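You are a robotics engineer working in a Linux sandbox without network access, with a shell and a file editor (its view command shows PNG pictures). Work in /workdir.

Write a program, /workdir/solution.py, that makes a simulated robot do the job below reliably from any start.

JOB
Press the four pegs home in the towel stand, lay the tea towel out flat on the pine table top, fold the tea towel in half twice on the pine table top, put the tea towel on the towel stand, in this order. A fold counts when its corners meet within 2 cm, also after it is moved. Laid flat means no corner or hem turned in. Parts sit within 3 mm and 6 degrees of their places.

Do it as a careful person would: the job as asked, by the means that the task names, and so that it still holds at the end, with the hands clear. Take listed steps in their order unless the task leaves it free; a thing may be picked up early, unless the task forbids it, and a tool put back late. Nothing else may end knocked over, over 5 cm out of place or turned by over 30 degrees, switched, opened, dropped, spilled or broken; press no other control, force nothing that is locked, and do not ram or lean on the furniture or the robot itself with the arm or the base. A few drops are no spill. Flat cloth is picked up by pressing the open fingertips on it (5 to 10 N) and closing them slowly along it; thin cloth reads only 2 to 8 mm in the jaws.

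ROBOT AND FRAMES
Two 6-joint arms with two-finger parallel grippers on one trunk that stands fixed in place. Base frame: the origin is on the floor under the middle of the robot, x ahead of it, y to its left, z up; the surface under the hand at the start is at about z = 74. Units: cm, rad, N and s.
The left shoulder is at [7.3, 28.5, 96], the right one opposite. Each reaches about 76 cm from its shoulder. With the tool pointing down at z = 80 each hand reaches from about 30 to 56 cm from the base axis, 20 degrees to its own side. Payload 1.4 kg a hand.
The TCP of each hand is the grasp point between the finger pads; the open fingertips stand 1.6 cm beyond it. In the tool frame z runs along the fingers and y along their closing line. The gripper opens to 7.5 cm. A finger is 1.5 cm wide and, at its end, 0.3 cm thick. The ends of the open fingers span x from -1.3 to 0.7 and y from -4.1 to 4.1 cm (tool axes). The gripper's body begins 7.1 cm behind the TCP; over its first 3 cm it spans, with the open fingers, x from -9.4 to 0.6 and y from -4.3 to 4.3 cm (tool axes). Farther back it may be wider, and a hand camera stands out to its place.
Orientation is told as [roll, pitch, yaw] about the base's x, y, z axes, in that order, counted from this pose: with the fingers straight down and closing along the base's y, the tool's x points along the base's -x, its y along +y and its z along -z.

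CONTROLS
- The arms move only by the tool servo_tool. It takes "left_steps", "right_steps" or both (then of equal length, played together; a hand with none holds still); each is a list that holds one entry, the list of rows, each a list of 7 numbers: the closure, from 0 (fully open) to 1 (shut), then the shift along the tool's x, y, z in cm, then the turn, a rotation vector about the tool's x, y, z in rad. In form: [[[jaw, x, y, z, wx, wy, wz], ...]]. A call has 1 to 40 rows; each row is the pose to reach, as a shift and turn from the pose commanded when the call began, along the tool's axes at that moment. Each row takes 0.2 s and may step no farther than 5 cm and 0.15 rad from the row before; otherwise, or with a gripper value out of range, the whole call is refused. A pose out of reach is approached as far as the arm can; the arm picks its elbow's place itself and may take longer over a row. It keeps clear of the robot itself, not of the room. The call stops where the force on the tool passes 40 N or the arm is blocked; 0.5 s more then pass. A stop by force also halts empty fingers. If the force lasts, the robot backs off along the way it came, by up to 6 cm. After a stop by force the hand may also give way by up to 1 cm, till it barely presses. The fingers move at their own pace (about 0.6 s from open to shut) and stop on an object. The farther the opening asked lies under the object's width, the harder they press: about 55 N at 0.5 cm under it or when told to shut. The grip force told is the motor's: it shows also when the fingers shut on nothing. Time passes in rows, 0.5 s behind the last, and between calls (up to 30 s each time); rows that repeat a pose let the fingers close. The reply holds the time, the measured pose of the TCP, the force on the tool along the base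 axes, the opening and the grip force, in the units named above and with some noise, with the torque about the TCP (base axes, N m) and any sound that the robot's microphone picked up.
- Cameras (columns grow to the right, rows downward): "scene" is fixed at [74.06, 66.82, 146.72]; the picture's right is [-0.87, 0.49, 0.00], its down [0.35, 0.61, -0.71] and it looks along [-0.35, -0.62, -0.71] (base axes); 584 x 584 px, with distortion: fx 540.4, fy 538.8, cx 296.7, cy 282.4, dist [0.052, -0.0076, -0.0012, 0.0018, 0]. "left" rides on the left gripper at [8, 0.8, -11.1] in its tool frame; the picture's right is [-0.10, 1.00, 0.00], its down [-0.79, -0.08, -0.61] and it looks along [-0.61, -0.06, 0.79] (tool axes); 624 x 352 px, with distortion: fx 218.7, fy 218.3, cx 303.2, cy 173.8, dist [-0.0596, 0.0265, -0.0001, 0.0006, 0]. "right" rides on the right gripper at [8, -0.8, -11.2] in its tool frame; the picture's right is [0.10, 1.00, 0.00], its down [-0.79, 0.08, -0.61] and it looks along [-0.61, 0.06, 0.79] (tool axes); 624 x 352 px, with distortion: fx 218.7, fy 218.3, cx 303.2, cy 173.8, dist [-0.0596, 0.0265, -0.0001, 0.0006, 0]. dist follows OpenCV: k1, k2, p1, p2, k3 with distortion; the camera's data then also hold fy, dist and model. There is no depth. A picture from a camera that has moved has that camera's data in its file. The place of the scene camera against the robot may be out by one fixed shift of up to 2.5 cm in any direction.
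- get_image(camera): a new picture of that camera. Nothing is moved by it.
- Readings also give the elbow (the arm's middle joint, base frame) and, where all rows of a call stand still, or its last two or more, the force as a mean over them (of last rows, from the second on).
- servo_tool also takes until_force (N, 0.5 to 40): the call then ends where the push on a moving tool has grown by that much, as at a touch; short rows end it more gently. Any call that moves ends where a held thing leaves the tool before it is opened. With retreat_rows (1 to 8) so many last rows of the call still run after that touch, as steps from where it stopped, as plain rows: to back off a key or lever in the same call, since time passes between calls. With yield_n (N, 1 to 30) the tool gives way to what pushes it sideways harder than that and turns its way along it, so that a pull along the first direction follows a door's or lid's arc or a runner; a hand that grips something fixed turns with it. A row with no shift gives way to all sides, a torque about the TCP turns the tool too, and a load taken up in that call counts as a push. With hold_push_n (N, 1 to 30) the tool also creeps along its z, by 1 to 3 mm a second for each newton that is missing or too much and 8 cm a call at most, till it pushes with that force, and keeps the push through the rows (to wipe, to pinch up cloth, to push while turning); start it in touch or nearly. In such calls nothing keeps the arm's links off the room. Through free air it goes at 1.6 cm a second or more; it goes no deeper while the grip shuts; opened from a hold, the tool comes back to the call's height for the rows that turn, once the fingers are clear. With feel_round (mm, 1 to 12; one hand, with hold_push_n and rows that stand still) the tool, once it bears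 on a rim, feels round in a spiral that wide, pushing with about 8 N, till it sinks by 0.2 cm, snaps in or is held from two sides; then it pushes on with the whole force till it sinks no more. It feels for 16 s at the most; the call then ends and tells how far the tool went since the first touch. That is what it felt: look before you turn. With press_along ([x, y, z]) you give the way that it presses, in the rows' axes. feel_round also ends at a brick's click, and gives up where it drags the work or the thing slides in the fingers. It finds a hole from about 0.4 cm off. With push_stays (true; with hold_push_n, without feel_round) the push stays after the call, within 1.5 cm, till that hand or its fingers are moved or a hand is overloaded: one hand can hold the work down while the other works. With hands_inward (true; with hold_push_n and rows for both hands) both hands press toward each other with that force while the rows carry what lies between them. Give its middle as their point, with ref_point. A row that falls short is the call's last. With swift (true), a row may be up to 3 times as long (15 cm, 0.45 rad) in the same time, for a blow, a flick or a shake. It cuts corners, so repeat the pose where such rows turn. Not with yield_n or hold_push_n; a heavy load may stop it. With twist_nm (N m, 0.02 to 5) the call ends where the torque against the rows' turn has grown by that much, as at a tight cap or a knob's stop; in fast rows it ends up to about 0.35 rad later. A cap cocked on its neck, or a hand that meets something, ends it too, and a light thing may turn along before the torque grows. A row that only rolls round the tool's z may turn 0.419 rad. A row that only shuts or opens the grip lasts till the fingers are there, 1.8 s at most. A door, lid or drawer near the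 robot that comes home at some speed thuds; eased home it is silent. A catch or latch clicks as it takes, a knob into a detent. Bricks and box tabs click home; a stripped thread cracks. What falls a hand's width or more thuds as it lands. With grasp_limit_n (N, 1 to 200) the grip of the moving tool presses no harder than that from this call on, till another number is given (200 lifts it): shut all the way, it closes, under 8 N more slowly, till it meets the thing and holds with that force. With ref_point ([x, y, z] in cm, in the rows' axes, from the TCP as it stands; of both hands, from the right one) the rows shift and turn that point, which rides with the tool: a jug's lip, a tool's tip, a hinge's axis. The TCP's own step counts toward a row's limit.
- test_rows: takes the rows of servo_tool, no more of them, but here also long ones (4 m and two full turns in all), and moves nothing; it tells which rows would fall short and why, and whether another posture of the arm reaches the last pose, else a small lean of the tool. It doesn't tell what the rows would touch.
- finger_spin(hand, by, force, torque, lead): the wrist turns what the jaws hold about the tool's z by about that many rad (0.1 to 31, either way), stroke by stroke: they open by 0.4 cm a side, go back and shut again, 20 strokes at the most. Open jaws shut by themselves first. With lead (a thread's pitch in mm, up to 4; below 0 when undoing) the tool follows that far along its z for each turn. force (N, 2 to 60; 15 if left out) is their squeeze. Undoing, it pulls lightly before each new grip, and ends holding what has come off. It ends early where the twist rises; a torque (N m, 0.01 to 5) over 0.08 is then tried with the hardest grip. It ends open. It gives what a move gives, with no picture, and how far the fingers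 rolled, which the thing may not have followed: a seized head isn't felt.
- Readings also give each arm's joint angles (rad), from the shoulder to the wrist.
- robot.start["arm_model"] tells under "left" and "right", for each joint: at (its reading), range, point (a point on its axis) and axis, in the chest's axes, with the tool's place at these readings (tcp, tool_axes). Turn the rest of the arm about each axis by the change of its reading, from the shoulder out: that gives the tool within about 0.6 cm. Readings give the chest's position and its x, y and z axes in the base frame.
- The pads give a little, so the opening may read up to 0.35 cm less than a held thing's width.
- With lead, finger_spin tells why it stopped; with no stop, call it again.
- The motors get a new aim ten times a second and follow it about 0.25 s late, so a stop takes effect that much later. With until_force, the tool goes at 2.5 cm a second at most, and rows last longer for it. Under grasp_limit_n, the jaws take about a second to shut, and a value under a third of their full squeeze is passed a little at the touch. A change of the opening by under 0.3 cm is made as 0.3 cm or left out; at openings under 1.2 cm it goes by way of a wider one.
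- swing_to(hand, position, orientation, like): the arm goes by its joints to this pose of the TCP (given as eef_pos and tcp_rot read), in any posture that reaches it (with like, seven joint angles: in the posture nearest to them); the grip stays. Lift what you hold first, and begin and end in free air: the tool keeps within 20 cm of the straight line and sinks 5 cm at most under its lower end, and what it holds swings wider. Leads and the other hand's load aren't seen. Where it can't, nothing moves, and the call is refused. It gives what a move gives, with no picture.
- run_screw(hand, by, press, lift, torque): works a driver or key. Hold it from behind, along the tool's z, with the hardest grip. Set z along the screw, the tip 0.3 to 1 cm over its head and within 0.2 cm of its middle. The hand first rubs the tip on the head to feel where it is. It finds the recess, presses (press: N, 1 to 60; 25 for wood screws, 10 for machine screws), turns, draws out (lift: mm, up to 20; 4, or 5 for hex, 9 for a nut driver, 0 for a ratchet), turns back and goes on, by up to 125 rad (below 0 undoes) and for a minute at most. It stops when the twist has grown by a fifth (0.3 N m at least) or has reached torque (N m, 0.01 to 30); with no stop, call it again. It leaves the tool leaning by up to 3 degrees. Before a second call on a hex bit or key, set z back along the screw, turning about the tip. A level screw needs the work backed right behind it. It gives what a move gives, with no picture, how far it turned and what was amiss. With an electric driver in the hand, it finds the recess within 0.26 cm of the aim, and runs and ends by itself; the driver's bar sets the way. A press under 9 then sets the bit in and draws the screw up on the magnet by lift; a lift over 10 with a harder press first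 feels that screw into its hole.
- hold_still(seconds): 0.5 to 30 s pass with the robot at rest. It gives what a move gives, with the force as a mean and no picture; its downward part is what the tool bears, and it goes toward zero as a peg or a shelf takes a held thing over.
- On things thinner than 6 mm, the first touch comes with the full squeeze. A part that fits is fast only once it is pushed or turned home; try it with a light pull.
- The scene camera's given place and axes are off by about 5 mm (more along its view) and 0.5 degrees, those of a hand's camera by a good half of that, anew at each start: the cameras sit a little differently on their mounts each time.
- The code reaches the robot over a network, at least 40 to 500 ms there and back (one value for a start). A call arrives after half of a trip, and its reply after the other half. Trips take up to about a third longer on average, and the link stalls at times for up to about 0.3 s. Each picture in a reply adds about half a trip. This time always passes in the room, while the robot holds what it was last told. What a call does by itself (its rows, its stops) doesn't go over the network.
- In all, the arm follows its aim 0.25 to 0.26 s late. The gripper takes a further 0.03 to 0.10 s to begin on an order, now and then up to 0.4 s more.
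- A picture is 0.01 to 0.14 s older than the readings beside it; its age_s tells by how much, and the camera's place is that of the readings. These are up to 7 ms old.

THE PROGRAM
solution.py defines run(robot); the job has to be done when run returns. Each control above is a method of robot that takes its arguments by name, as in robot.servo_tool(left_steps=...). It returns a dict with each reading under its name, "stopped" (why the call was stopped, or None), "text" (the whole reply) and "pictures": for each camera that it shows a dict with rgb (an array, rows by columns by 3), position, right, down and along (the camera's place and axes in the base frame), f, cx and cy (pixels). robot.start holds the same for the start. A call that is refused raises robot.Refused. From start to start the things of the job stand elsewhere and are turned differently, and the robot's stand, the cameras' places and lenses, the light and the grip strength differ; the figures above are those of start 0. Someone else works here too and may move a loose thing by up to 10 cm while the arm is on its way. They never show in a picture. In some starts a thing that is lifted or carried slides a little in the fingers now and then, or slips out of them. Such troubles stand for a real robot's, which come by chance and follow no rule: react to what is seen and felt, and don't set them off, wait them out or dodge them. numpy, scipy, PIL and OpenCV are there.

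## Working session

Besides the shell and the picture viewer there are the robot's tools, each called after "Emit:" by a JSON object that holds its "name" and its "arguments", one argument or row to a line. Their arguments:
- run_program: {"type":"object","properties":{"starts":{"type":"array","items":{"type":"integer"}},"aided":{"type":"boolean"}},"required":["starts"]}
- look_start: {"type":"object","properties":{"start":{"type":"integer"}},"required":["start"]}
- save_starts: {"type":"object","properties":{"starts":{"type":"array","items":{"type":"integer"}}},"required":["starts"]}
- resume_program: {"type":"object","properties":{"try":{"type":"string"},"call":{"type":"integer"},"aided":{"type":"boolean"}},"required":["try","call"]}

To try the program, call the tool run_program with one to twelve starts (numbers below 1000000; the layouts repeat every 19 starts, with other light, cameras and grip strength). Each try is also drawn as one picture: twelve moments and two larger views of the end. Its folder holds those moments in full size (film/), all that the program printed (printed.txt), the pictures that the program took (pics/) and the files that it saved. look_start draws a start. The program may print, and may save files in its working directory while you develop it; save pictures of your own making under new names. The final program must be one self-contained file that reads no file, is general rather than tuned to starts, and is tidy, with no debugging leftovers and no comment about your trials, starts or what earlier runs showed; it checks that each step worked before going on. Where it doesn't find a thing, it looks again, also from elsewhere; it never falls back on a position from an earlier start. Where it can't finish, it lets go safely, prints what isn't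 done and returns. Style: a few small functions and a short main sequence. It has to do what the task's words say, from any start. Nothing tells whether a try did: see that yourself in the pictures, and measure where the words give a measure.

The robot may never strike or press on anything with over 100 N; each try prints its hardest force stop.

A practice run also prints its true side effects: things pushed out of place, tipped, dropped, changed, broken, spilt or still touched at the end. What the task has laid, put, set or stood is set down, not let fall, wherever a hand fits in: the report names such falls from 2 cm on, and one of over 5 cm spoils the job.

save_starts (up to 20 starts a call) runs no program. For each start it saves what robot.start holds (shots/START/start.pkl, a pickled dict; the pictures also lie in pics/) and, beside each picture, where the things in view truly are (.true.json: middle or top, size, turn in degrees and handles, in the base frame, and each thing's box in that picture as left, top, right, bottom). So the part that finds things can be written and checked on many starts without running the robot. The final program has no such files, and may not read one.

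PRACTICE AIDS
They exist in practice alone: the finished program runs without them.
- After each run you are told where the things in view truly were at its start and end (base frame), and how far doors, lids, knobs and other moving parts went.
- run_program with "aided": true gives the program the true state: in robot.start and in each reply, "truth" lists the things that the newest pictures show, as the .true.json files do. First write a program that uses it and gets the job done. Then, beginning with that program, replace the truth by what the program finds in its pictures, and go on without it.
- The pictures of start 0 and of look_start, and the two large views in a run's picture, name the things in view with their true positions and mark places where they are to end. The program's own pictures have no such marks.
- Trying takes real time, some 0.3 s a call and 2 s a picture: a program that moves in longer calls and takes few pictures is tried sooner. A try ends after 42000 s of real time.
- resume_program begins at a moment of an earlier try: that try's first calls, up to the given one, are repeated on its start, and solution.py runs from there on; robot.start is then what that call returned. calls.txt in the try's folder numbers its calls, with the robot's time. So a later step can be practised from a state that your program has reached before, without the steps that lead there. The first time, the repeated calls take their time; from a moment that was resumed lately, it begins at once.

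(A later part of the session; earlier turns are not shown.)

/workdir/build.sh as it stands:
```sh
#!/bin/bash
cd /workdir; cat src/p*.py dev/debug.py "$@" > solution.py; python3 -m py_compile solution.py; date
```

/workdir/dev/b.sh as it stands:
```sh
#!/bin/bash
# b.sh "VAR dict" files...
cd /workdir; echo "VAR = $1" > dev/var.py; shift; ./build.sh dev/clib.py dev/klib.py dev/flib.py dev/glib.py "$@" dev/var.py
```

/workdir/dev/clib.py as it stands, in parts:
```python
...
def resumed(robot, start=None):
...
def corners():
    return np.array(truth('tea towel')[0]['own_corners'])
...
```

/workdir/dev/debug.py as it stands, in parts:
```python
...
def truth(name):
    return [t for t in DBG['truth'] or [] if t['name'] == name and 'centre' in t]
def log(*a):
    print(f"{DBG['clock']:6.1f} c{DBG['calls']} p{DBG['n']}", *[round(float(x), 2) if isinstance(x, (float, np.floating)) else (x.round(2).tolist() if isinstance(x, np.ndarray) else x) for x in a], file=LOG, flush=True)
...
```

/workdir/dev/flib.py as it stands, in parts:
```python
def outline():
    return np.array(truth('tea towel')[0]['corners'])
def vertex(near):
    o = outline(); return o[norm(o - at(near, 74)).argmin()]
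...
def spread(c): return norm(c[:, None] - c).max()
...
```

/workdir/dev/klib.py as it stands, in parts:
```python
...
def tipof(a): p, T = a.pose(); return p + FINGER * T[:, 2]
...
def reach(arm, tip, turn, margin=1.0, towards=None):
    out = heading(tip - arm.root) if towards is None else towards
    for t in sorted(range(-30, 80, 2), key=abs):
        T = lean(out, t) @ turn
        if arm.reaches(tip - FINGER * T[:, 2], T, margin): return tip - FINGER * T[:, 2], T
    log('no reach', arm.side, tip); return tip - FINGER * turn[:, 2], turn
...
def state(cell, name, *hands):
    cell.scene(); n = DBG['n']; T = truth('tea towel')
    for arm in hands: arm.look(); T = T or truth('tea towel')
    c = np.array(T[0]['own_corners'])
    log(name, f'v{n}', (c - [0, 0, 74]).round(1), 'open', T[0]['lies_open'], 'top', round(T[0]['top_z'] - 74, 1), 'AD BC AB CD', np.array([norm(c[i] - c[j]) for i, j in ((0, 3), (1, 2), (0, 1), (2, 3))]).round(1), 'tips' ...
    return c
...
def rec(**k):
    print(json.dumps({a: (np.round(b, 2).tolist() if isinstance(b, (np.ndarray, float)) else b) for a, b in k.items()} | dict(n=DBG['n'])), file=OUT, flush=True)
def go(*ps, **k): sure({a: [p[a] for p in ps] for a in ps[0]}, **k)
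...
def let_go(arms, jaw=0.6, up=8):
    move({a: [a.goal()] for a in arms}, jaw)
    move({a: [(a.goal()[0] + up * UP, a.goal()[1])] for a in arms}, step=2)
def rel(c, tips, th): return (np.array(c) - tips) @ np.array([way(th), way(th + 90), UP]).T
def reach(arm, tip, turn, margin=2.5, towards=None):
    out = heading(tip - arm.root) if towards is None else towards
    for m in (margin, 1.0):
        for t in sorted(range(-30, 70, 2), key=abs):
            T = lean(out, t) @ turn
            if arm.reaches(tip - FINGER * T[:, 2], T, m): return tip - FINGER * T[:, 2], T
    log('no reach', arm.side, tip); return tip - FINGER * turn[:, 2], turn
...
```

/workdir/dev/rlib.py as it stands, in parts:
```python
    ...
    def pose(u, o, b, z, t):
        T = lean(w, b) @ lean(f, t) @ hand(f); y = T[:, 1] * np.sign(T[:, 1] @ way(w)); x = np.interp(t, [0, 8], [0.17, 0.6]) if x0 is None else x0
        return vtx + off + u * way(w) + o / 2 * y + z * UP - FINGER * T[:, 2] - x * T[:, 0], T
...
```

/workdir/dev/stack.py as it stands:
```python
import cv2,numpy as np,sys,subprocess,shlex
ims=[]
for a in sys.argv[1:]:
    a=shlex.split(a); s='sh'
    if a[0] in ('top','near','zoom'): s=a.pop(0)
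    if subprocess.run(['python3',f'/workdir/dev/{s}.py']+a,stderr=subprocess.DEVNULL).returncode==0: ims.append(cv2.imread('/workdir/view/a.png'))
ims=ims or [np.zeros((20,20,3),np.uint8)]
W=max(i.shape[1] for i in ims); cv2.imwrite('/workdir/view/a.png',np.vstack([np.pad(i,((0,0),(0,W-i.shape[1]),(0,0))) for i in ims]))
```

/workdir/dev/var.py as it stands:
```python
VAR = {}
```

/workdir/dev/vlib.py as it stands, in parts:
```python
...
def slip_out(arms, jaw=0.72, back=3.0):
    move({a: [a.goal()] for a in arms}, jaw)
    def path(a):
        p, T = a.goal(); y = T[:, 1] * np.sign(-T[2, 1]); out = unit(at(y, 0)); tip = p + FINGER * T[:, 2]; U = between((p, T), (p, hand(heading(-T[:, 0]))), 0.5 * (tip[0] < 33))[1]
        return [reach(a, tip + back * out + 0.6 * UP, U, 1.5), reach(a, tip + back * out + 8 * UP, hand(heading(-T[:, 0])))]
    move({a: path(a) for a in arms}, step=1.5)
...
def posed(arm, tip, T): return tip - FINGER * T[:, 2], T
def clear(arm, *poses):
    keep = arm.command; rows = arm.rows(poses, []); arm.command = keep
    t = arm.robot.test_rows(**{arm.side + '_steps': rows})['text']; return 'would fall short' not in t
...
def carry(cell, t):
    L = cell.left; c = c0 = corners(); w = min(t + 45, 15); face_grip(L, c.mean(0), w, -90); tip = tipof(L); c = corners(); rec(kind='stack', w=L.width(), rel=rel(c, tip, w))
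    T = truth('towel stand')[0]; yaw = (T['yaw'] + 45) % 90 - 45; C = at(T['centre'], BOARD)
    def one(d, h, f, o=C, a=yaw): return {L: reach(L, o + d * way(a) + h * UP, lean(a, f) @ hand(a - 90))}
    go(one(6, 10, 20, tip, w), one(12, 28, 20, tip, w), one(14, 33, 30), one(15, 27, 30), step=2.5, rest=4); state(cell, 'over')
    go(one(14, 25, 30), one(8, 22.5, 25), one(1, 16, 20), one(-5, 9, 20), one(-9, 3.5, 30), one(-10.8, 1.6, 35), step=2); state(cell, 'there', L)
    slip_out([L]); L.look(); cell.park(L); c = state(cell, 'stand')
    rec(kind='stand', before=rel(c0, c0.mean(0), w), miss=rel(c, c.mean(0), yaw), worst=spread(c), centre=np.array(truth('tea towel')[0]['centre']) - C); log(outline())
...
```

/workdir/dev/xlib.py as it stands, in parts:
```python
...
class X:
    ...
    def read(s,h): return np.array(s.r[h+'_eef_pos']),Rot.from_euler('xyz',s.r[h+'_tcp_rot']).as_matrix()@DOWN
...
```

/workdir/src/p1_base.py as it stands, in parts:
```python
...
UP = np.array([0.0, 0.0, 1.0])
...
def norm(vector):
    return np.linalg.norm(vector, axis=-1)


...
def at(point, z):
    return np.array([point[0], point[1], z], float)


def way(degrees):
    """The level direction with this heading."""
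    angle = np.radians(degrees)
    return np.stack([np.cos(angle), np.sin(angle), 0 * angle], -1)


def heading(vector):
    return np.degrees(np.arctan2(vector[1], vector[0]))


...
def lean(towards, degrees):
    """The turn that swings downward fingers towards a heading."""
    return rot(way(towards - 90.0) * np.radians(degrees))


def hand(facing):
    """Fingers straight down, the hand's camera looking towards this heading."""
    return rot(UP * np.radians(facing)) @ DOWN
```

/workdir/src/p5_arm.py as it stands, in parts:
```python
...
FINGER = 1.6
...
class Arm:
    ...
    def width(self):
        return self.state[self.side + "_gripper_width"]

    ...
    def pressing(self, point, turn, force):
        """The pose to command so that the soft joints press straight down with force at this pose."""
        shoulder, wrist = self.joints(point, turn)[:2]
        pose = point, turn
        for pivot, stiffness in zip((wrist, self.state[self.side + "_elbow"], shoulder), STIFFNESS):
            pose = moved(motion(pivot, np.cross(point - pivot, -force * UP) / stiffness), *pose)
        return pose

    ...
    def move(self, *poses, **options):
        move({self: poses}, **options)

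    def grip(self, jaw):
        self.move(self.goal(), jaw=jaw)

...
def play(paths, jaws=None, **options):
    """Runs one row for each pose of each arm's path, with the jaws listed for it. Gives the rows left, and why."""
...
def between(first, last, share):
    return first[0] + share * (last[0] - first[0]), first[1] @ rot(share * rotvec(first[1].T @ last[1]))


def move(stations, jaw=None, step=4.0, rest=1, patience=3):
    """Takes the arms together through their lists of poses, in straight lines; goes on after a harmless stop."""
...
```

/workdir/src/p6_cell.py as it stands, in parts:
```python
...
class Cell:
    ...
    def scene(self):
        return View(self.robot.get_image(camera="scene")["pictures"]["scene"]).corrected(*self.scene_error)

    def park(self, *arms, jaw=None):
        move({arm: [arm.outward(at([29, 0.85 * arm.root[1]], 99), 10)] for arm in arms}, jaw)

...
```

View /workdir/view/a.png

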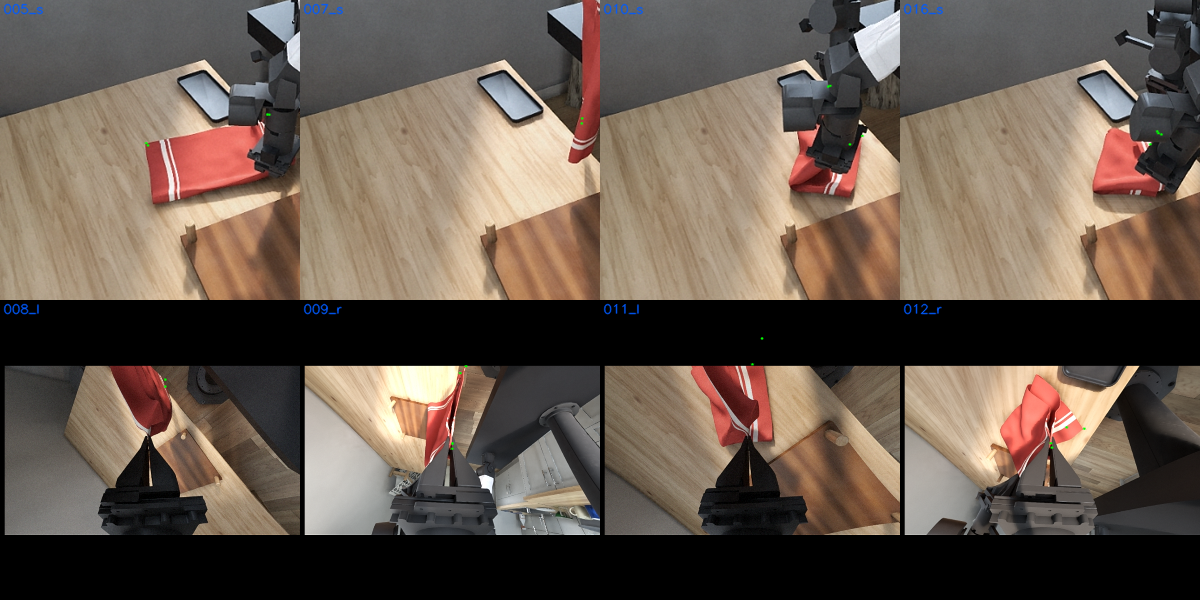

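```bash
cd /workdir; cat dev/glib.py | head -30; grep -n "def outline" -A12 dev/flib.py; cat dev/debug.py; cat dev/lay.py; python3 dev/lay.py
```

```text
def scoop2(specs, force=8, rows=4):
    """specs: arm -> dict(vtx,w,facing,inset,gap,bias,shift,least)"""
    P = {}
    for a, s in specs.items():
        ins, gap = s.get('inset', 2.7), s.get('gap', 0.7); w, f = s['w'], s['facing']; mid = at(s['vtx'], 74) + (ins - gap) / 2 * way(w)
        for t in sorted(range(-20, 42, 2), key=abs):
            T = lean(w, s.get('bias', 3)) @ lean(f, t) @ hand(f); x = np.interp(t, [-8, 0, 8], [-0.3, 0.17, 0.65]); p = mid - FINGER * T[:, 2] - x * T[:, 0]
            if a.reaches(p + 3 * UP, T, 1.5) and a.reaches(p, T, 1.5): break
        P[a] = [p, T, s.get('shift', 0) * way(w)]; a.jaw = 1 - (ins + gap) / 7.5; s['tilt'] = t
    move({a: [(p + 5 * UP, T), (p + 2.5 * UP, T), (p + 1.5 * UP, T)] for a, (p, T, _) in P.items()}); aim = {a: P[a][0] for a in P}
    for a in P: P[a][0] = P[a][0] - 0.6 * at(a.pose()[0] - P[a][0], 0)
    move({a: [(p + 0.7 * UP, T), a.pressing(p - 0.25 * UP, T, force)] for a, (p, T, _) in P.items()}, step=1.5)
    land = [rel(a.pose()[0], aim[a], specs[a]['w']).round(1) for a in P]; ss = np.array([*np.linspace(0, 1, rows + 1)[1:], 1])
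    left, why = play({a: [a.pressing(p + s * d - 0.25 * UP, T, force) for s in ss] for a, (p, T, d) in P.items()}, {a: list(a.jaw + (1 - a.jaw) * ss) for a in P})
    if why: move({a: [a.pressing(p + d - 0.25 * UP, T, force)] for a, (p, T, d) in P.items()}, rest=2)
    move({a: [(p + d + 3 * UP, T)] for a, (p, T, d) in P.items()}, step=2)
    log('scoop', [a.width() for a in P], 'tilt', [specs[a]['tilt'] for a in P], 'land', *land)
def iron(arm, vtx, w, facing, thick=0.4, wide=6.5):
    b = np.degrees(np.arcsin((thick + 0.1) / 2.2)); T = lean(w, b) @ hand(facing); out = at(vtx, 74) - 1.3 * way(w)
    for t in range(0, 40, 2):
        T = lean(w, b) @ lean(facing, t) @ hand(facing)
        if arm.reaches(out + 3 * way(w) + 4 * UP, T, 1.5): break
    y = T[:, 1] * np.sign(T[:, 1] @ way(w)); x = np.interp(t, [0, 8], [0.17, 0.65])
    def pose(o, z): return out + o / 2 * y + z * UP - FINGER * T[:, 2] - x * T[:, 0], T
    arm.move(pose(wide, 6), pose(wide, 2.5), jaw=1 - wide / 7.5); arm.move(pose(wide, 0.7), arm.pressing(*pose(wide, -0.2), 5), step=1.5)
    os = [*np.linspace(wide, 1.6, 6)[1:], 1.6]
    play({arm: [arm.pressing(*pose(o, -0.2), 5) for o in os]}, {arm: [1 - o / 7.5 for o in os]})
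    arm.move(pose(1.6, 6), step=2)
def grip_end(cell, a0=50, var={}):
    L, R = cell.left, cell.right
1:def outline():
2-    return np.array(truth('tea towel')[0]['corners'])
3-def vertex(near):
4-    o = outline(); return o[norm(o - at(near, 74)).argmin()]
5-def grip_end(cell, a0=50, li=3.2):
6-    L, R = cell.left, cell.right
7-    cell.scene(); c = corners(); v = unit(at(c[3] - c[2], 0)); t0 = heading(-v); u = way(t0 + 90)
8-    end = c[3] + 19.6 * u
9-    move({L: [reach(L, at(end, 88), hand(t0 + a0))], R: [reach(R, np.array([42, -24, 88.]), hand(t0 + 135))]})
10-    def pairpoint():
11-        c = corners(); w = way(t0 + 45); p = (c[0] + c[3]) / 2; return p + w * (min(c[0] @ w, c[3] @ w) - p @ w), abs((c[0] - c[3]) @ w)
12-    n = grab(cell, {L: lambda k: pinch_pose(L, vertex(end), t0 + a0 - 90, t0 + a0, li + 0.3 * k, 1.0), R: lambda k: pinch_pose(R, pairpoint()[0], t0 + 45, t0 + 135, 2.5 + 0.3 * k, bias=6, least=10)})
13-    c = state(cell, 'gripped'); rec(kind='grip3', n_try=n, w=[L.width(), R.width()], rel=rel(c[[0, 3]], tipof(R), t0))


# ---- dev wrapper
import pickle, time, traceback
np.set_printoptions(precision=2, suppress=True, linewidth=200)
DBG = dict(n=0, clock=0, truth=None, fits=[], views=[], calls=0)
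LOG = open('log.txt', 'w')
def truth(name):
    return [t for t in DBG['truth'] or [] if t['name'] == name and 'centre' in t]
def log(*a):
    print(f"{DBG['clock']:6.1f} c{DBG['calls']} p{DBG['n']}", *[round(float(x), 2) if isinstance(x, (float, np.floating)) else (x.round(2).tolist() if isinstance(x, np.ndarray) else x) for x in a], file=LOG, flush=True)
def note(view, outline, merit, x):
    DBG['fits'].append((DBG['n'], view.project(outline), float(merit), np.array(x)))
class Spy:
    def __init__(s, robot): s.r = robot; s.start = robot.start; s.Refused = robot.Refused; DBG['truth'] = robot.start.get('truth')
    def __getattr__(s, name):
        def f(**kw):
            r = getattr(s.r, name)(**kw); DBG['clock'] = r.get('clock', DBG['clock']); DBG['calls'] += 1
            if name == 'get_image': DBG['truth'] = r.get('truth')
            if r.get('heard') or r.get('stopped'): log('  !!', name, r.get('heard'), r.get('stopped'))
            for k in r:
                if 'out of reach' in k: log('  !!', k, r[k])
            return r
        return f
def _spy_view(f):
    def g(self, *a, **k):
        v = f(self, *a, **k); DBG['n'] += 1
        d = dict(v.__dict__); d['rgb'] = v.rgb.astype(np.uint8); d['truth'] = DBG['truth']; d['clock'] = DBG['clock']
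        if isinstance(self, Arm): d['pose'] = self.pose(); d['width'] = self.width(); d['q'] = self.state[self.side + '_joint angles']; d['read'] = self.reading()
        pickle.dump(d, open(f"v{DBG['n']:03d}_{getattr(self, 'side', 'scene')}.pkl", 'wb'))
        return v
    return g
Arm.look = _spy_view(Arm.look); Cell.scene = _spy_view(Cell.scene)
_run = run
def run(robot):
    t = time.time()
    try:
        (experiment if 'experiment' in globals() else _run)(Spy(robot))
    except Exception:
        log(traceback.format_exc()); print(traceback.format_exc().splitlines()[-1][:150])
    pickle.dump(DBG['fits'], open('fits.pk', 'wb')); print('real s', int(time.time() - t))
def pegs_near(arm):
    P = truth('pine peg')
    if not P: return ''
    p, R = arm.pose(); t = min(P, key=lambda t: norm(t['centre'] - p)); c = np.array(t['centre']); S = truth('towel stand'); d = ''
    if S:
        H = square([*S[0]['centre'][:2], S[0]['yaw']], HOLE_HALF, BOARD); d = H[norm(H - c).argmin()] - c; d = d[:2].round(2).tolist() if norm(d[:2]) < 3 else ''
    return f"[true {t['centre']} tilt {t['tilt']} inhand {(R.T @ (c - p)).round(1).tolist()} tohole {d}]"
import json,glob,numpy as np,cv2
way=lambda d:np.array([np.cos(np.radians(d)),np.sin(np.radians(d))])
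im=np.full((700,900,3),255,np.uint8); px=lambda p:(int(450-(p[1]-0)*8),int(690-(p[0]-10)*8))
cv2.polylines(im,[np.array([px(p) for p in [(95,-44),(30,-44),(30,55)]])],False,(0,0,0),2)
for s in range(19):
    f=glob.glob(f'shots/{s}/**/*scene*.true.json',recursive=True)[0]; T=json.load(open(f)); T=T if isinstance(T,list) else [v for v in T.values() if isinstance(v,list)][0]
    g=lambda n:[t for t in T if t['name']==n and 'centre' in t][0]
    S,Y=g('towel stand'),g('peg tray'); c=np.array(S['centre'][:2]); y=(S['yaw']+45)%90-45
    C=np.array([c+19.8*way(y+a) for a in (-135,-45,45,135)]); tc=np.array(Y['centre'][:2]); ty=(Y['yaw']+45)%90-45
    D=np.array([tc+a*4.5*way(ty)+b*11*way(ty+90) for a,b in ((-1,1),(1,1),(1,-1),(-1,-1))])
    cv2.polylines(im,[np.array([px(p) for p in C])],True,(0,90,180),1); cv2.polylines(im,[np.array([px(p) for p in D])],True,(90,90,90),1)
    print(s,c.round(0),round(y),'NR',C[0].round(1),'FR',C[1].round(1),'tray NL',D[0].round(1),'FL',D[1].round(1),'gap',*[round((C@way(t)).min()-(D@way(t)).max(),1) for t in (50,60,70,80,90)])
for r in ((6,30),(6,-30)):
    for R in (49,61): cv2.circle(im,px(r),R*8,(0,160,0),1)
cv2.imwrite('view/a.png',cv2.resize(im,None,fx=.7,fy=.7,interpolation=cv2.INTER_AREA))
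0 [48. 27.] -3 NR [33.1 13.8] FR [61.  12.3] tray NL [ 31.4 -16.8] FL [ 40.4 -16.4] gap 18.4 22.5 25.9 28.5 28.7
1 [52. 34.] -21 NR [33.5 25.9] FR [59.7 15.9] tray NL [ 33.4 -20.3] FL [ 42.4 -20.9] gap 30.2 36.2 40.5 39.3 36.2
2 [50. 41.] 8 NR [37.8 25.6] FR [65.5 29.5] tray NL [ 33.2 -16. ] FL [ 42.1 -16.8] gap 29.7 34.6 38.4 41.0 41.6
3 [51. 34.] 25 NR [44.3 15.5] FR [69.7 27.3] tray NL [ 31.4 -20.2] FL [ 40.4 -20. ] gap 29.7 32.7 34.7 35.7 35.5
4 [52. 24.] -26 NR [33.4 17.8] FR [58.5  5.5] tray NL [ 31.7 -18. ] FL [ 40.7 -17.4] gap 22.2 26.8 27.6 25.6 22.9
5 [50. 34.] 21 NR [41.4 16.1] FR [67.6 26.1] tray NL [ 33.9 -20.1] FL [ 42.9 -20.6] gap 27.2 31.0 34.0 35.9 36.2
6 [50. 34.] -7 NR [34.4 21.7] FR [62.2 18.3] tray NL [ 31.2 -16.4] FL [ 40.2 -16.2] gap 25.3 29.9 33.7 36.3 34.5
7 [49. 41.] 16 NR [39.3 23.7] FR [66.2 31.4] tray NL [ 33.3 -20. ] FL [ 42.3 -20.6] gap 32.1 36.9 40.6 43.1 43.7
8 [50. 30.] 18 NR [41.2 12.7] FR [67.8 21.3] tray NL [ 33.  -16.8] FL [ 42. -17.] gap 22.2 25.3 27.6 29.1 29.5
9 [50. 36.] -5 NR [34.8 22.9] FR [62.7 20.4] tray NL [ 33.2 -21. ] FL [ 42.2 -20.8] gap 28.7 34.2 38.5 41.8 41.3
10 [51. 30.] 15 NR [41.5 12.4] FR [68.5 19.6] tray NL [ 32.1 -16.7] FL [ 41.1 -16.2] gap 22.1 24.9 26.9 28.2 28.5
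11 [52. 37.] -10 NR [35.3 26. ] FR [62.9 21.2] tray NL [ 32.6 -17.5] FL [ 41.6 -18.1] gap 29.8 35.1 39.4 42.4 38.7
12 [52. 35.] 19 NR [42.9 16.8] FR [69.4 25.9] tray NL [ 31.5 -21.2] FL [ 40.5 -20.7] gap 30.3 33.7 36.0 37.3 37.5
13 [51. 27.] -21 NR [33.  18.7] FR [59.2  8.7] tray NL [ 32.7 -16.4] FL [ 41.7 -16.8] gap 21.6 26.4 29.9 28.1 25.2
14 [52. 28.] -16 NR [34.9 18.2] FR [61.8 10.5] tray NL [ 32.3 -20.3] FL [ 41.3 -20.5] gap 25.5 30.3 34.2 34.1 30.8
15 [52. 41.] -14 NR [34.7 30.9] FR [61.9 24.1] tray NL [ 32.2 -16. ] FL [ 41.2 -15.8] gap 31.6 37.2 41.7 42.9 40.0
16 [50. 39.] 9 NR [37.9 23.2] FR [65.5 27.6] tray NL [ 32.1 -20.4] FL [ 41.1 -20.6] gap 31.4 36.3 40.0 42.5 43.6
17 [49. 34.] 16 NR [39.6 16.9] FR [66.5 24.6] tray NL [ 32.4 -20.3] FL [ 41.4 -20.1] gap 27.2 31.1 34.2 36.1 37.0
18 [51. 36.] 22 NR [43.4 17.8] FR [69.3 28.3] tray NL [ 33.  -17.8] FL [ 42.  -17.6] gap 28.0 31.3 33.7 35.1 35.4
```

```bash
cd /workdir
cat > dev/wlib.py <<'E'
def face_pose(arm, V, w, side, inset=2.7, z=0.2):
    tip = at(V, 74 + z) + inset * way(w); out = tip - 1.0 * way(w)
    for l in range(40, 10, -3):
        T = lean(w, l) @ hand(w + side)
        if clear(arm, posed(arm, out + 6 * UP, T), posed(arm, out - 0.3 * UP, T)): break
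    return tip, out, T
def grip_strip(cell, li=3.2, lw=-35):
    L, R = cell.left, cell.right; cell.scene(); c = corners(); t = heading(c[2] - c[3]); K = vertex(c[3] + 19.6 * way(t + 90))
    w = min(t + 45, 22); V = at((c[0] + 2 * c[3]) / 3, 74); R.jaw = 1 - 6.5 / 7.5; L.jaw = 1 - (li + 1) / 7.5
    go({R: reach(R, at(V, 85) + 1.7 * way(w), lean(w, 15) @ hand(w + 90)), L: reach(L, at(K, 86), lean(t - 90, 10) @ hand(t + 90 + lw))})
    tip, out, T = face_pose(R, V, w, 90); U = lean(t + lw, 3) @ hand(t + 90 + lw); mid = at(K, 74) + (li - 1) / 2 * way(t + lw); p = mid - FINGER * U[:, 2] - 0.17 * U[:, 0]
    go({R: posed(R, out + 6 * UP, T), L: (p + 6 * UP, U)}, {R: posed(R, out + 0.3 * UP, T), L: (p + 2.5 * UP, U)}, {R: posed(R, tip, T), L: (p + 1.5 * UP, U)}, step=1.5)
    miss = tipof(R) - tip; p = p - 0.6 * at(L.pose()[0] - p, 0); pr = posed(R, tip - 0.8 * miss, T); pl = L.pressing(p - 0.25 * UP, U, 8)
    go({R: pr, L: (p + 0.7 * UP, U)}, {R: pr, L: pl}, step=1.5); state(cell, 'before', L, R)
    play({R: [pr] * 6, L: [pl] * 6}, {a: list(np.linspace(a.jaw, 1, 6)[1:]) for a in (L, R)})
    go({R: posed(R, tip + 2.5 * UP, T), L: (p + 2.5 * UP, U)}, step=1); c = state(cell, 'gripped', L, R)
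    gap = rel(tipof(L), tipof(R), t); rec(kind='pair', w=[L.width(), R.width()], rel=rel(c[[0, 3]], tipof(R), t), gap=gap)
    return V, t, T, gap
def spot(t, over=3.4, margin=2.5):
    Y = truth('peg tray')[0]; ty = (Y['yaw'] + 45) % 90 - 45; F = at(Y['centre'], 74) + 11 * way(ty + 90) + 4.5 * way(ty + np.array([0, 180])); th = t + 90
    d = (F @ way(th)).max() + margin; x = 30 - over
    return at((x, (d - x * way(th)[0]) / way(th)[1]), 74)
def experiment(robot):
    cell = resumed(robot, 0); L, R = cell.left, cell.right; V0, t0, TR, gap = grip_strip(cell); e = 2.3
    def pair(o, t, d, h, k=0, lr=30, ll=30, s=0.3):
        G = at(o, 74 + h) + d * way(t) + e * way(t + 90)
        return {R: reach(R, G, between((G, lean(t + 90, lr) @ hand(t + 100)), (G, TR), k)[1], 1.5), L: reach(L, G + gap[0] * way(t) + (gap[1] + s) * way(t + 90), lean(t - 90 + 45 * k, ll + (25 - ll) * k) @ hand(t + 75 - 20 * k))}
    go(pair(V0, t0, 4, 10, 0.5), step=2)
    for t, o in VAR['list']:
        V = spot(t); o = dict(o); back, deep, pull = o.pop('back', -5), o.pop('deep', 23), o.pop('pull', (23, 14)); P = partial(pair, V, t, **o)
        go(P(4, 24), P(back, 34), step=2.5, rest=3); c = state(cell, 'hang'); hang = rel(c[1:3], V, t)
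        go(P(back, deep), step=2); c = state(cell, 'deep'); low = rel(c[1:3], V, t)
        go(P(3, deep), P(12, deep - 3), P(*pull), step=2); c = state(cell, 'pulled', R); pulled = rel(c[1:3], V, t)
        go(P(12, 10, 0.3), step=2); c = state(cell, 'back', R)
        rec(kind='land', t=t, o=o, hang=hang, low=low, pulled=pulled, land=rel(c[1:3], V, t), apart=norm(c[1] - c[2]))
E
dev/b.sh "dict(list=[(-10,{}),(0,{}),(-20,{}),(-10,dict(lr=15,ll=18)),(-10,dict(lr=42,ll=42)),(-10,dict(s=1.2)),(-10,dict(deep=27)),(-10,{})])" dev/vlib.py dev/wlib.py
```

```text
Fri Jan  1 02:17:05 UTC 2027
```

Emit:
{"name": "resume_program", "arguments": {
  "try": "057_start0",
  "call": 223,
  "aided": true
}}

```text
start 0: the program ran to its end; ended at 457 s after 96 calls; force stops 0; side effects: tea towel is still touched; picture: runs/059_start0/film.png
truly, at the start (base frame, cm): towel stand middle [47.8, 27.0, 74.8], turned -93.0 degrees; pine peg middle [35.9, -19.9, 77.4], turned -88.0 degrees; pine peg middle [36.2, -25.0, 77.4], turned -88.0 degrees; pine peg middle [36.4, -30.2, 77.4], turned -88.0 degrees; pine peg middle [36.6, -35.4, 77.4], turned -88.0 degrees; tea towel middle [58.4, -30.1, 75.2], its own corners [[44.1, -16.2, 74.1], [46.0, -40.5, 74.1], [71.2, -42.8, 74.1], [70.9, -19.5, 74.1]], 48% lying open; pine table top top [69.5, 40.0, 74.0], turned -90.0 degrees; towel stand top [47.8, 27.0, 75.7], turned -93.0 degrees; peg tray middle [36.3, -27.6, 74.6], turned -88.0 degrees
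truly, at the end (base frame, cm): towel stand middle [47.9, 27.0, 74.8], turned -94.0 degrees; pine peg middle [59.3, 14.1, 77.5], turned -38.0 degrees; pine peg middle [34.9, 15.6, 77.5], turned -42.0 degrees; pine peg middle [60.8, 38.5, 77.5], turned 0.0 degrees; pine peg middle [36.4, 40.0, 77.5], turned 28.0 degrees; tea towel middle [39.8, -4.0, 76.9], its own corners [[37.9, -11.2, 86.2], [28.6, -11.9, 74.1], [28.0, -12.3, 74.2], [37.8, -11.4, 86.4]], 29% lying open; pine table top top [69.5, 40.0, 74.0], turned -90.0 degrees; towel stand top [47.9, 27.0, 75.7], turned -94.0 degrees; peg tray middle [36.3, -27.7, 74.6], turned -88.0 degrees
real s 553
```

```bash
cd /workdir; cat runs/059_start0/data.jsonl | tr -d '"' ; grep -E "!!|no reach|Trace|Error|before|gripped" runs/059_start0/log.txt | cut -c1-300
```

```text
{kind: pair, w: [0.18, 0.27], rel: [[-1.6, -0.16, 1.46], [-1.72, -0.42, 1.56]], gap: [-0.53, 16.15, -0.23], n: 7}
{kind: land, t: -10, o: {}, hang: [[-4.73, 0.36, 4.1], [-5.66, -1.33, 3.4]], low: [[-3.44, 0.49, -6.6], [-4.26, -1.18, -7.4]], pulled: [[1.67, -0.24, -0.3], [1.04, -1.26, -0.4]], land: [[1.57, -0.26, -0.3], [1.04, -1.26, -0.4]], apart: 1.14, n: 13}
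{kind: land, t: 0, o: {}, hang: [[-3.7, -0.55, 4.2], [-5.1, -1.65, 3.5]], low: [[-3.8, -0.15, -6.6], [-5.0, -1.35, -7.4]], pulled: [[1.5, -0.05, -2.6], [0.9, -1.15, -2.6]], land: [[1.6, -0.05, -2.7], [1.1, -1.15, -2.7]], apart: 1.21, n: 19}
{kind: land, t: -20, o: {}, hang: [[-3.78, -0.14, 4.3], [-4.73, -1.34, 3.5]], low: [[-4.02, 0.52, -6.7], [-5.25, -0.78, -7.4]], pulled: [[1.62, 0.23, -0.1], [0.91, -0.45, -0.1]], land: [[1.62, 0.23, -0.2], [0.82, -0.49, -0.1]], apart: 1.08, n: 25}
{kind: land, t: -10, o: {lr: 15, ll: 18}, hang: [[-4.18, -0.46, 3.9], [-5.84, -1.46, 3.7]], low: [[-3.48, -0.44, -6.7], [-4.86, -1.8, -6.8]], pulled: [[2.22, 0.06, 0.1], [2.29, -1.45, 0.1]], land: [[2.22, 0.06, 0.1], [2.29, -1.45, 0.1]], apart: 1.51, n: 31}
{kind: land, t: -10, o: {lr: 42, ll: 42}, hang: [[-3.88, 0.71, 4.3], [-4.69, -0.45, 3.4]], low: [[-3.39, 0.8, -6.2], [-4.18, -0.46, -7.2]], pulled: [[1.72, 0.58, 0.0], [0.77, 0.21, 0.0]], land: [[1.72, 0.58, 0.0], [0.77, 0.21, 0.0]], apart: 1.02, n: 37}
{kind: land, t: -10, o: {s: 1.2}, hang: [[-3.9, 0.81, 4.0], [-4.86, -0.07, 3.4]], low: [[-3.7, 0.85, -6.7], [-4.66, -0.04, -7.4]], pulled: [[2.53, 0.62, 0.1], [2.01, 0.13, 0.3]], land: [[2.53, 0.62, 0.1], [2.01, 0.13, 0.3]], apart: 0.75, n: 43}
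{kind: land, t: -10, o: {}, hang: [[-3.7, 0.24, 4.0], [-4.66, -0.64, 3.3]], low: [[-4.19, 0.15, -2.9], [-5.17, -0.63, -3.5]], pulled: [[2.3, 0.18, 0.1], [1.47, -0.27, 0.2]], land: [[2.3, 0.18, 0.1], [1.37, -0.29, 0.2]], apart: 1.05, n: 49}
{kind: land, t: -10, o: {}, hang: [[-3.68, 0.14, 4.0], [-4.54, -0.72, 3.3]], low: [[-3.8, 0.22, -6.8], [-4.76, -0.66, -7.4]], pulled: [[2.03, 0.03, 0.1], [1.5, -0.47, 0.2]], land: [[2.03, 0.03, 0.1], [1.5, -0.47, 0.2]], apart: 0.73, n: 55}
 329.5 c10 p4 before v2 [[28.7, -9.6, 1.6], [59.8, -20.0, 0.4], [59.7, -21.3, 0.1], [27.6, -9.9, -0.1]] open 0.53 top 1.9 AD BC AB CD [2.0, 1.3, 32.8, 34.1] tips [35.1, 7.7, 0.1] [30.4, -8.9, 0.2] [4.14, 6.5]
 339.9 c15 p7 gripped v5 [[28.7, -8.2, 4.2], [57.1, -19.9, 0.4], [57.2, -21.2, 0.1], [28.5, -8.4, 4.3]] open 0.5 top 4.3 AD BC AB CD [0.3, 1.3, 30.9, 31.7] tips [35.2, 6.8, 2.5] [30.3, -8.6, 2.7] [0.18, 0.27]
 356.1 c26 p13 no reach left [21.07, 4.7, 108.0]
 360.9 c28 p14 no reach left [21.07, 4.7, 97.0]
```

```bash
cd /workdir
ls runs | tail -3; python3 dev/stack.py "059_start0 5,50,52,54 300 table" "059_start0 3,4,53,55 300 full"
```

```text
057_start0
058_start0
059_start0
```

View /workdir/view/a.png

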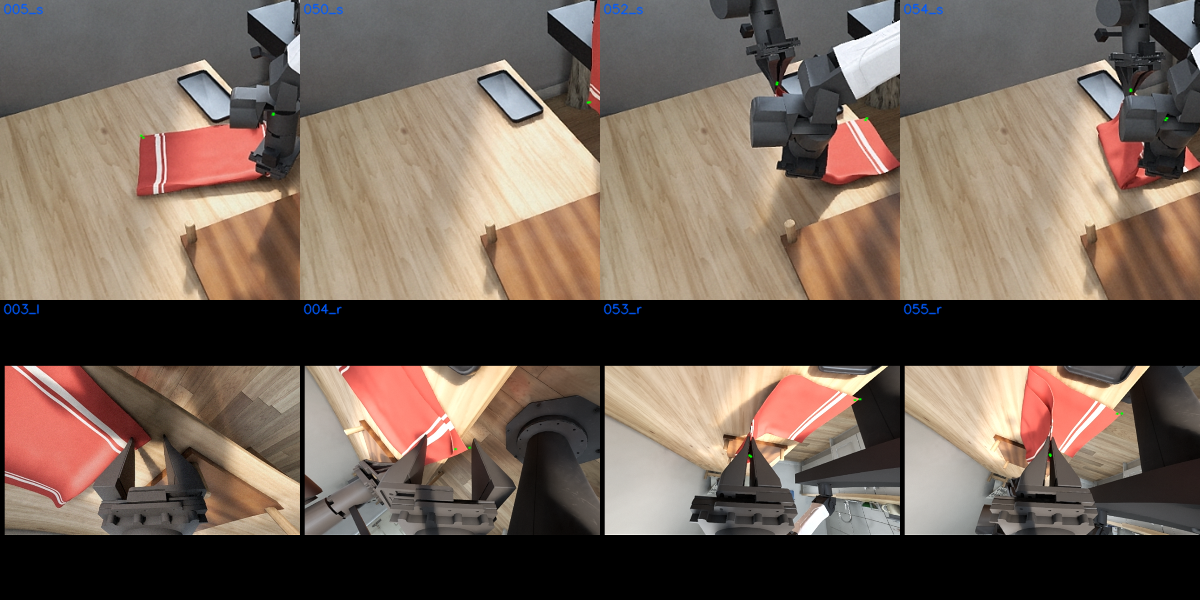

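```bash
cd /workdir; cat >> dev/wlib.py <<'E'
def fold_two(cell, t=-12, pull=21.5):
    L, R = cell.left, cell.right; V0, t0, TR, gap = grip_strip(cell); V = spot(t)
    def pair(o, d, h, k=0, t=t, e=2.6):
        G = at(o, 74 + h) + d * way(t) + e * way(t + 90)
        return {R: reach(R, G, between((G, lean(t + 90, 30) @ hand(t + 100)), (G, TR), k)[1], 1.5), L: reach(L, G + (gap[1] + 1.0 - 0.6 * k) * way(t + 90), lean(t - 90 + 45 * k, 30 - 5 * k) @ hand(t + 75 - 20 * k))}
    go(pair(V0, 4, 10, 0.5, t0), pair(V, 4, 24), pair(V, -4, 34), step=2.5, rest=3)
    go(pair(V, -4, 24), pair(V, 3, 24), pair(V, 12, 20), pair(V, pull, 14), pair(V, 12, 10, 0.3), step=2); c = state(cell, 'back', R); S = c[1:3].mean(0); land = rel(c[1:3], V, t)
    go(pair(S, 8.3, 6.7, 0.7), pair(S, 4.8, 3.6, 1), pair(S, 2.3, 1.8, 1), step=1.5); tip = tipof(R); state(cell, 'down', L, R)
    let_go([L]); slip_out([R]); c = state(cell, 'folded2', L, R)
    rec(kind='fold2', land=land, rel=rel(c[[0, 3]], tip, t), miss=rel(c, S, t), worst=spread(c))
    cell.park(L); w = t + 45
    for deep in (0.0, 0.8, 1.6):
        p = at(corners().mean(0), 74) + 1.3 * way(w); T = lean(w, 10) @ hand(w + 90)
        R.move(posed(R, p + 5 * UP, T), jaw=1); R.move(posed(R, p + 2 * UP, T), posed(R, p - deep * UP, T), step=1, rest=3); z = tipof(R) - p; R.move(posed(R, p + 6 * UP, T), step=2)
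        c = state(cell, 'patted', R); rec(kind='pat', deep=deep, z=z, miss=rel(c, S, t), worst=spread(c))
    cell.park(R); state(cell, 'parked'); log(outline()); return t
def experiment(robot):
    cell = resumed(robot, 0); t = fold_two(cell); carry(cell, t)
E
dev/b.sh "{}" dev/vlib.py dev/wlib.py
```

```text
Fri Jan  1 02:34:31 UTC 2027
```

Emit:
{"name": "resume_program", "arguments": {
  "try": "057_start0",
  "call": 223,
  "aided": true
}}

```text
start 0: the program ran to its end; ended at 395 s after 52 calls; force stops 0; side effects: none; picture: runs/060_start0/film.png
truly, at the start (base frame, cm): towel stand middle [47.8, 27.0, 74.8], turned -93.0 degrees; pine peg middle [35.9, -19.9, 77.4], turned -88.0 degrees; pine peg middle [36.2, -25.0, 77.4], turned -88.0 degrees; pine peg middle [36.4, -30.2, 77.4], turned -88.0 degrees; pine peg middle [36.6, -35.4, 77.4], turned -88.0 degrees; tea towel middle [58.4, -30.1, 75.2], its own corners [[44.1, -16.2, 74.1], [46.0, -40.5, 74.1], [71.2, -42.8, 74.1], [70.9, -19.5, 74.1]], 48% lying open; pine table top top [69.5, 40.0, 74.0], turned -90.0 degrees; towel stand top [47.8, 27.0, 75.7], turned -93.0 degrees; peg tray middle [36.3, -27.6, 74.6], turned -88.0 degrees
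truly, at the end (base frame, cm): towel stand middle [47.8, 27.0, 74.8], turned -94.0 degrees; pine peg middle [59.3, 14.1, 77.5], turned -38.0 degrees; pine peg middle [34.7, 15.8, 77.5], turned -42.0 degrees; pine peg middle [60.8, 38.5, 77.5], turned 0.0 degrees; pine peg middle [36.4, 40.0, 77.5], turned 28.0 degrees; tea towel middle [36.8, -2.7, 74.7], its own corners [[26.6, -8.0, 74.0], [27.9, -9.7, 73.3], [27.1, -11.0, 73.2], [26.4, -8.3, 73.4]], 27% lying open; pine table top top [69.5, 40.0, 74.0], turned -90.0 degrees; towel stand top [47.8, 27.0, 75.7], turned -94.0 degrees; peg tray middle [36.3, -27.7, 74.6], turned -88.0 degrees
<run_path>.Trouble: left hand out of reach, approached as far as the arm can: row 1 (row 1: the arm would meet the other arm; short by 1.3 cm and 0.05
real s 190
```

```bash
cd /workdir; cat runs/060_start0/data.jsonl | tr -d '"' ; grep -E "!!|no reach|Trace|Error|face|parked|stand|over|there" -A0 runs/060_start0/log.txt | grep -v "^--" | cut -c1-260; tail -1 runs/060_start0/log.txt
```

```text
{kind: pair, w: [0.18, 0.25], rel: [[-1.76, -0.19, 1.61], [-1.76, -0.51, 1.71]], gap: [-0.44, 16.04, -0.17], n: 7}
{kind: fold2, land: [[0.99, 1.6, -0.7], [0.38, 0.14, -0.6]], rel: [[-3.34, -0.81, -1.57], [-3.46, -1.24, -1.97]], miss: [[-1.22, 2.14, 1.15], [0.21, 0.71, 0.05], [-0.4, -0.75, 0.15], [-1.33, 1.71, 0.75]], worst: 3.17, n: 15}
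{kind: pat, deep: 0.0, z: [-0.21, 0.12, 0.26], miss: [[-1.22, 2.14, 1.05], [0.21, 0.71, 0.05], [-0.31, -0.73, 0.05], [-1.33, 1.71, 0.75]], worst: 3.18, n: 17}
{kind: pat, deep: 0.8, z: [-0.35, 0.21, -0.45], miss: [[-1.32, 2.12, 0.75], [0.31, 0.73, -0.05], [-0.31, -0.73, -0.05], [-1.45, 1.79, 0.35]], worst: 3.13, n: 19}
{kind: pat, deep: 1.6, z: [-0.29, 0.17, -1.33], miss: [[-1.32, 2.12, 0.65], [0.31, 0.73, -0.05], [-0.21, -0.71, -0.15], [-1.45, 1.79, 0.05]], worst: 3.14, n: 21}
 388.8 c48 p22 parked v22 [[26.6, -8.0, 0.0], [27.9, -9.7, -0.7], [27.1, -11.0, -0.8], [26.4, -8.3, -0.6]] open 0.27 top 4.2 AD BC AB CD [0.7, 1.5, 2.3, 2.8] tips [29.3, 25.2, 23.3] [29.1, -25.5, 23.3] [2.98, 0.0]
 391.9 c49 p22   !! left hand out of reach, approached as far as the arm can row 10 (row 10: the arm would meet the other arm; short by 1.2 cm and 0.035 rad)
 392.8 c50 p22   !! left hand out of reach, approached as far as the arm can row 1 (row 1: the arm would meet the other arm; short by 1.3 cm and 0.052 rad)
 393.7 c51 p22   !! left hand out of reach, approached as far as the arm can row 1 (row 1: the arm would meet the other arm; short by 1.3 cm and 0.052 rad)
 394.6 c52 p22   !! left hand out of reach, approached as far as the arm can row 1 (row 1: the arm would meet the other arm; short by 1.3 cm and 0.052 rad)
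 394.6 c52 p22 Traceback (most recent call last):
    L = cell.left; c = c0 = corners(); w = min(t + 45, 15); face_grip(L, c.mean(0), w, -90); tip = tipof(L); c = corners(); rec(kind='stack', w=L.width(), rel=rel(c, tip, w))
  File "solution.py", line 1220, in face_grip
```

```bash
cd /workdir; grep -E "back|down|folded2" runs/060_start0/log.txt | cut -c1-260; python3 dev/stack.py "060_start0 8,13,22 400 table" "060_start0 9,11,12,15 300 full"
```

```text
 351.3 c19 p9 back v8 [[38.2, -10.6, 12.4], [27.9, -9.7, -0.7], [27.0, -11.0, -0.6], [38.0, -10.8, 12.7]] open 0.3 top 12.7 AD BC AB CD [0.4, 1.6, 16.7, 17.3] tips [42.3, 5.2, 10.1] [38.8, -10.6, 10.1] [0.18, 0.25]
 355.1 c23 p12 down v10 [[28.5, -7.6, 3.7], [27.9, -9.7, -0.7], [27.0, -11.0, -0.7], [28.4, -7.8, 3.8]] open 0.26 top 4.6 AD BC AB CD [0.2, 1.6, 4.9, 5.7] tips [34.2, 7.3, 2.3] [30.1, -7.9, 2.1] [0.18, 0.25]
 363.1 c30 p15 folded2 v13 [[26.7, -8.0, 0.5], [27.8, -9.7, -0.6], [26.9, -11.0, -0.5], [26.5, -8.4, 0.1]] open 0.27 top 4.2 AD BC AB CD [0.6, 1.6, 2.3, 2.7] tips [33.5, 7.7, 9.8] [27.2, -9.4, 10.0] [2.98, 2.04]
 394.6 c52 p22 Traceback (most recent call last):
```

View /workdir/view/a.png

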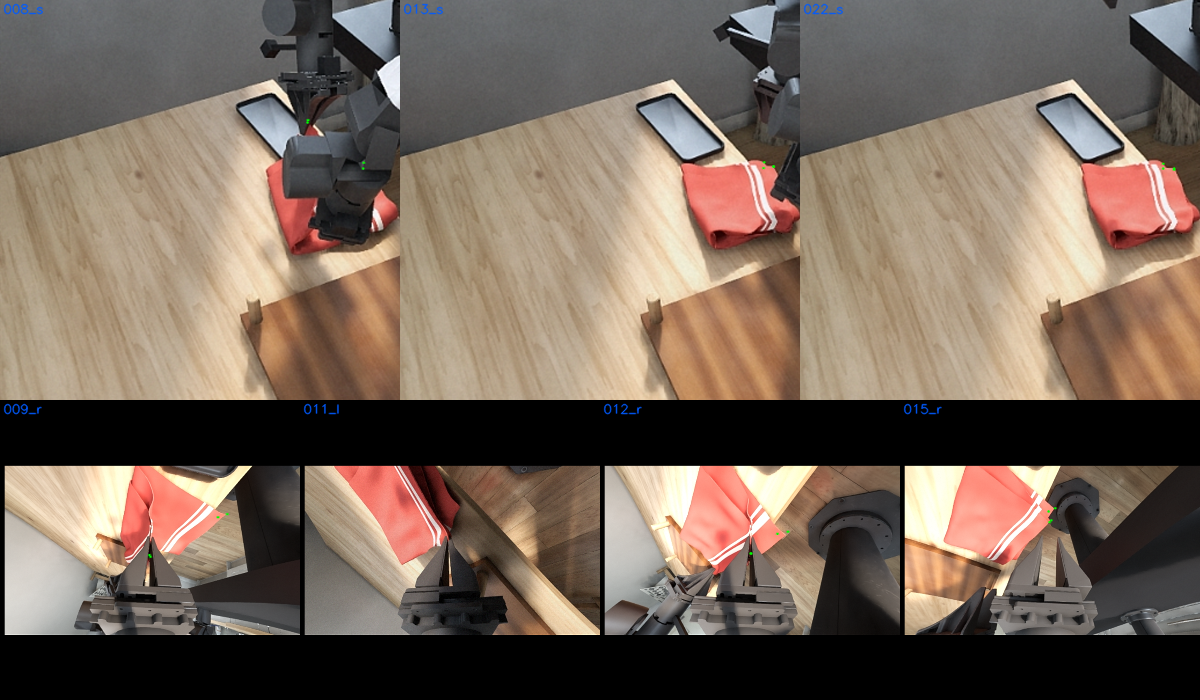

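```bash
cd /workdir
python3 - <<'E'
s=open('dev/wlib.py').read()
s=s.replace("""    play({R: [pr] * 6, L: [pl] * 6}, {a: list(np.linspace(a.jaw, 1, 6)[1:]) for a in (L, R)})
""","""    play({R: [pr] * 6}, {R: list(np.linspace(R.jaw, 1, 6)[1:])}); state(cell, 'right')
    play({L: [pl] * 6}, {L: list(np.linspace(L.jaw, 1, 6)[1:])})
""")
s=s.replace("""    go(pair(S, 8.3, 6.7, 0.7), pair(S, 4.8, 3.6, 1), pair(S, 2.3, 1.8, 1), step=1.5)""","""    G = S + 3.4 * way(22)
    go(pair(G, 6, 6.7, 0.7, e=0), pair(G, 2.5, 3.6, 1, e=0), pair(G, 0, 1.5, 1, e=0), step=1.5)""")
s=s.replace("for deep in (0.0, 0.8, 1.6):","for deep in ():").replace("cell.park(R); state(cell, 'parked')","R.move(reach(R, np.array([32, -42, 92.]), hand(0))); state(cell, 'parked')")
open('dev/wlib.py','w').write(s)
E
dev/b.sh "{}" dev/vlib.py dev/wlib.py
```

```text
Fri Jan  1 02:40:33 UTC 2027
```

Emit:
{"name": "resume_program", "arguments": {
  "try": "057_start0",
  "call": 223,
  "aided": true
}}

```text
start 0: the program ran to its end; ended at 415 s after 54 calls; force stops 0; side effects: none; picture: runs/061_start0/film.png
truly, at the start (base frame, cm): towel stand middle [47.8, 27.0, 74.8], turned -93.0 degrees; pine peg middle [35.9, -19.9, 77.4], turned -88.0 degrees; pine peg middle [36.2, -25.0, 77.4], turned -88.0 degrees; pine peg middle [36.4, -30.2, 77.4], turned -88.0 degrees; pine peg middle [36.6, -35.4, 77.4], turned -88.0 degrees; tea towel middle [58.4, -30.1, 75.2], its own corners [[44.1, -16.2, 74.1], [46.0, -40.5, 74.1], [71.2, -42.8, 74.1], [70.9, -19.5, 74.1]], 48% lying open; pine table top top [69.5, 40.0, 74.0], turned -90.0 degrees; towel stand top [47.8, 27.0, 75.7], turned -93.0 degrees; peg tray middle [36.3, -27.6, 74.6], turned -88.0 degrees
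truly, at the end (base frame, cm): towel stand middle [47.9, 27.0, 74.8], turned -94.0 degrees; pine peg middle [59.3, 14.1, 77.5], turned -38.0 degrees; pine peg middle [34.8, 15.8, 77.5], turned -42.0 degrees; pine peg middle [60.8, 38.5, 77.5], turned 0.0 degrees; pine peg middle [36.4, 40.0, 77.5], turned 28.0 degrees; tea towel middle [43.3, 29.3, 76.7], its own corners [[33.2, 27.9, 78.5], [39.1, 26.4, 75.8], [33.2, 25.5, 75.8], [32.7, 28.4, 78.3]], 25% lying open; pine table top top [69.5, 40.0, 74.0], turned -90.0 degrees; towel stand top [47.9, 27.0, 75.7], turned -94.0 degrees; peg tray middle [36.3, -27.7, 74.6], turned -88.0 degrees
real s 284
```

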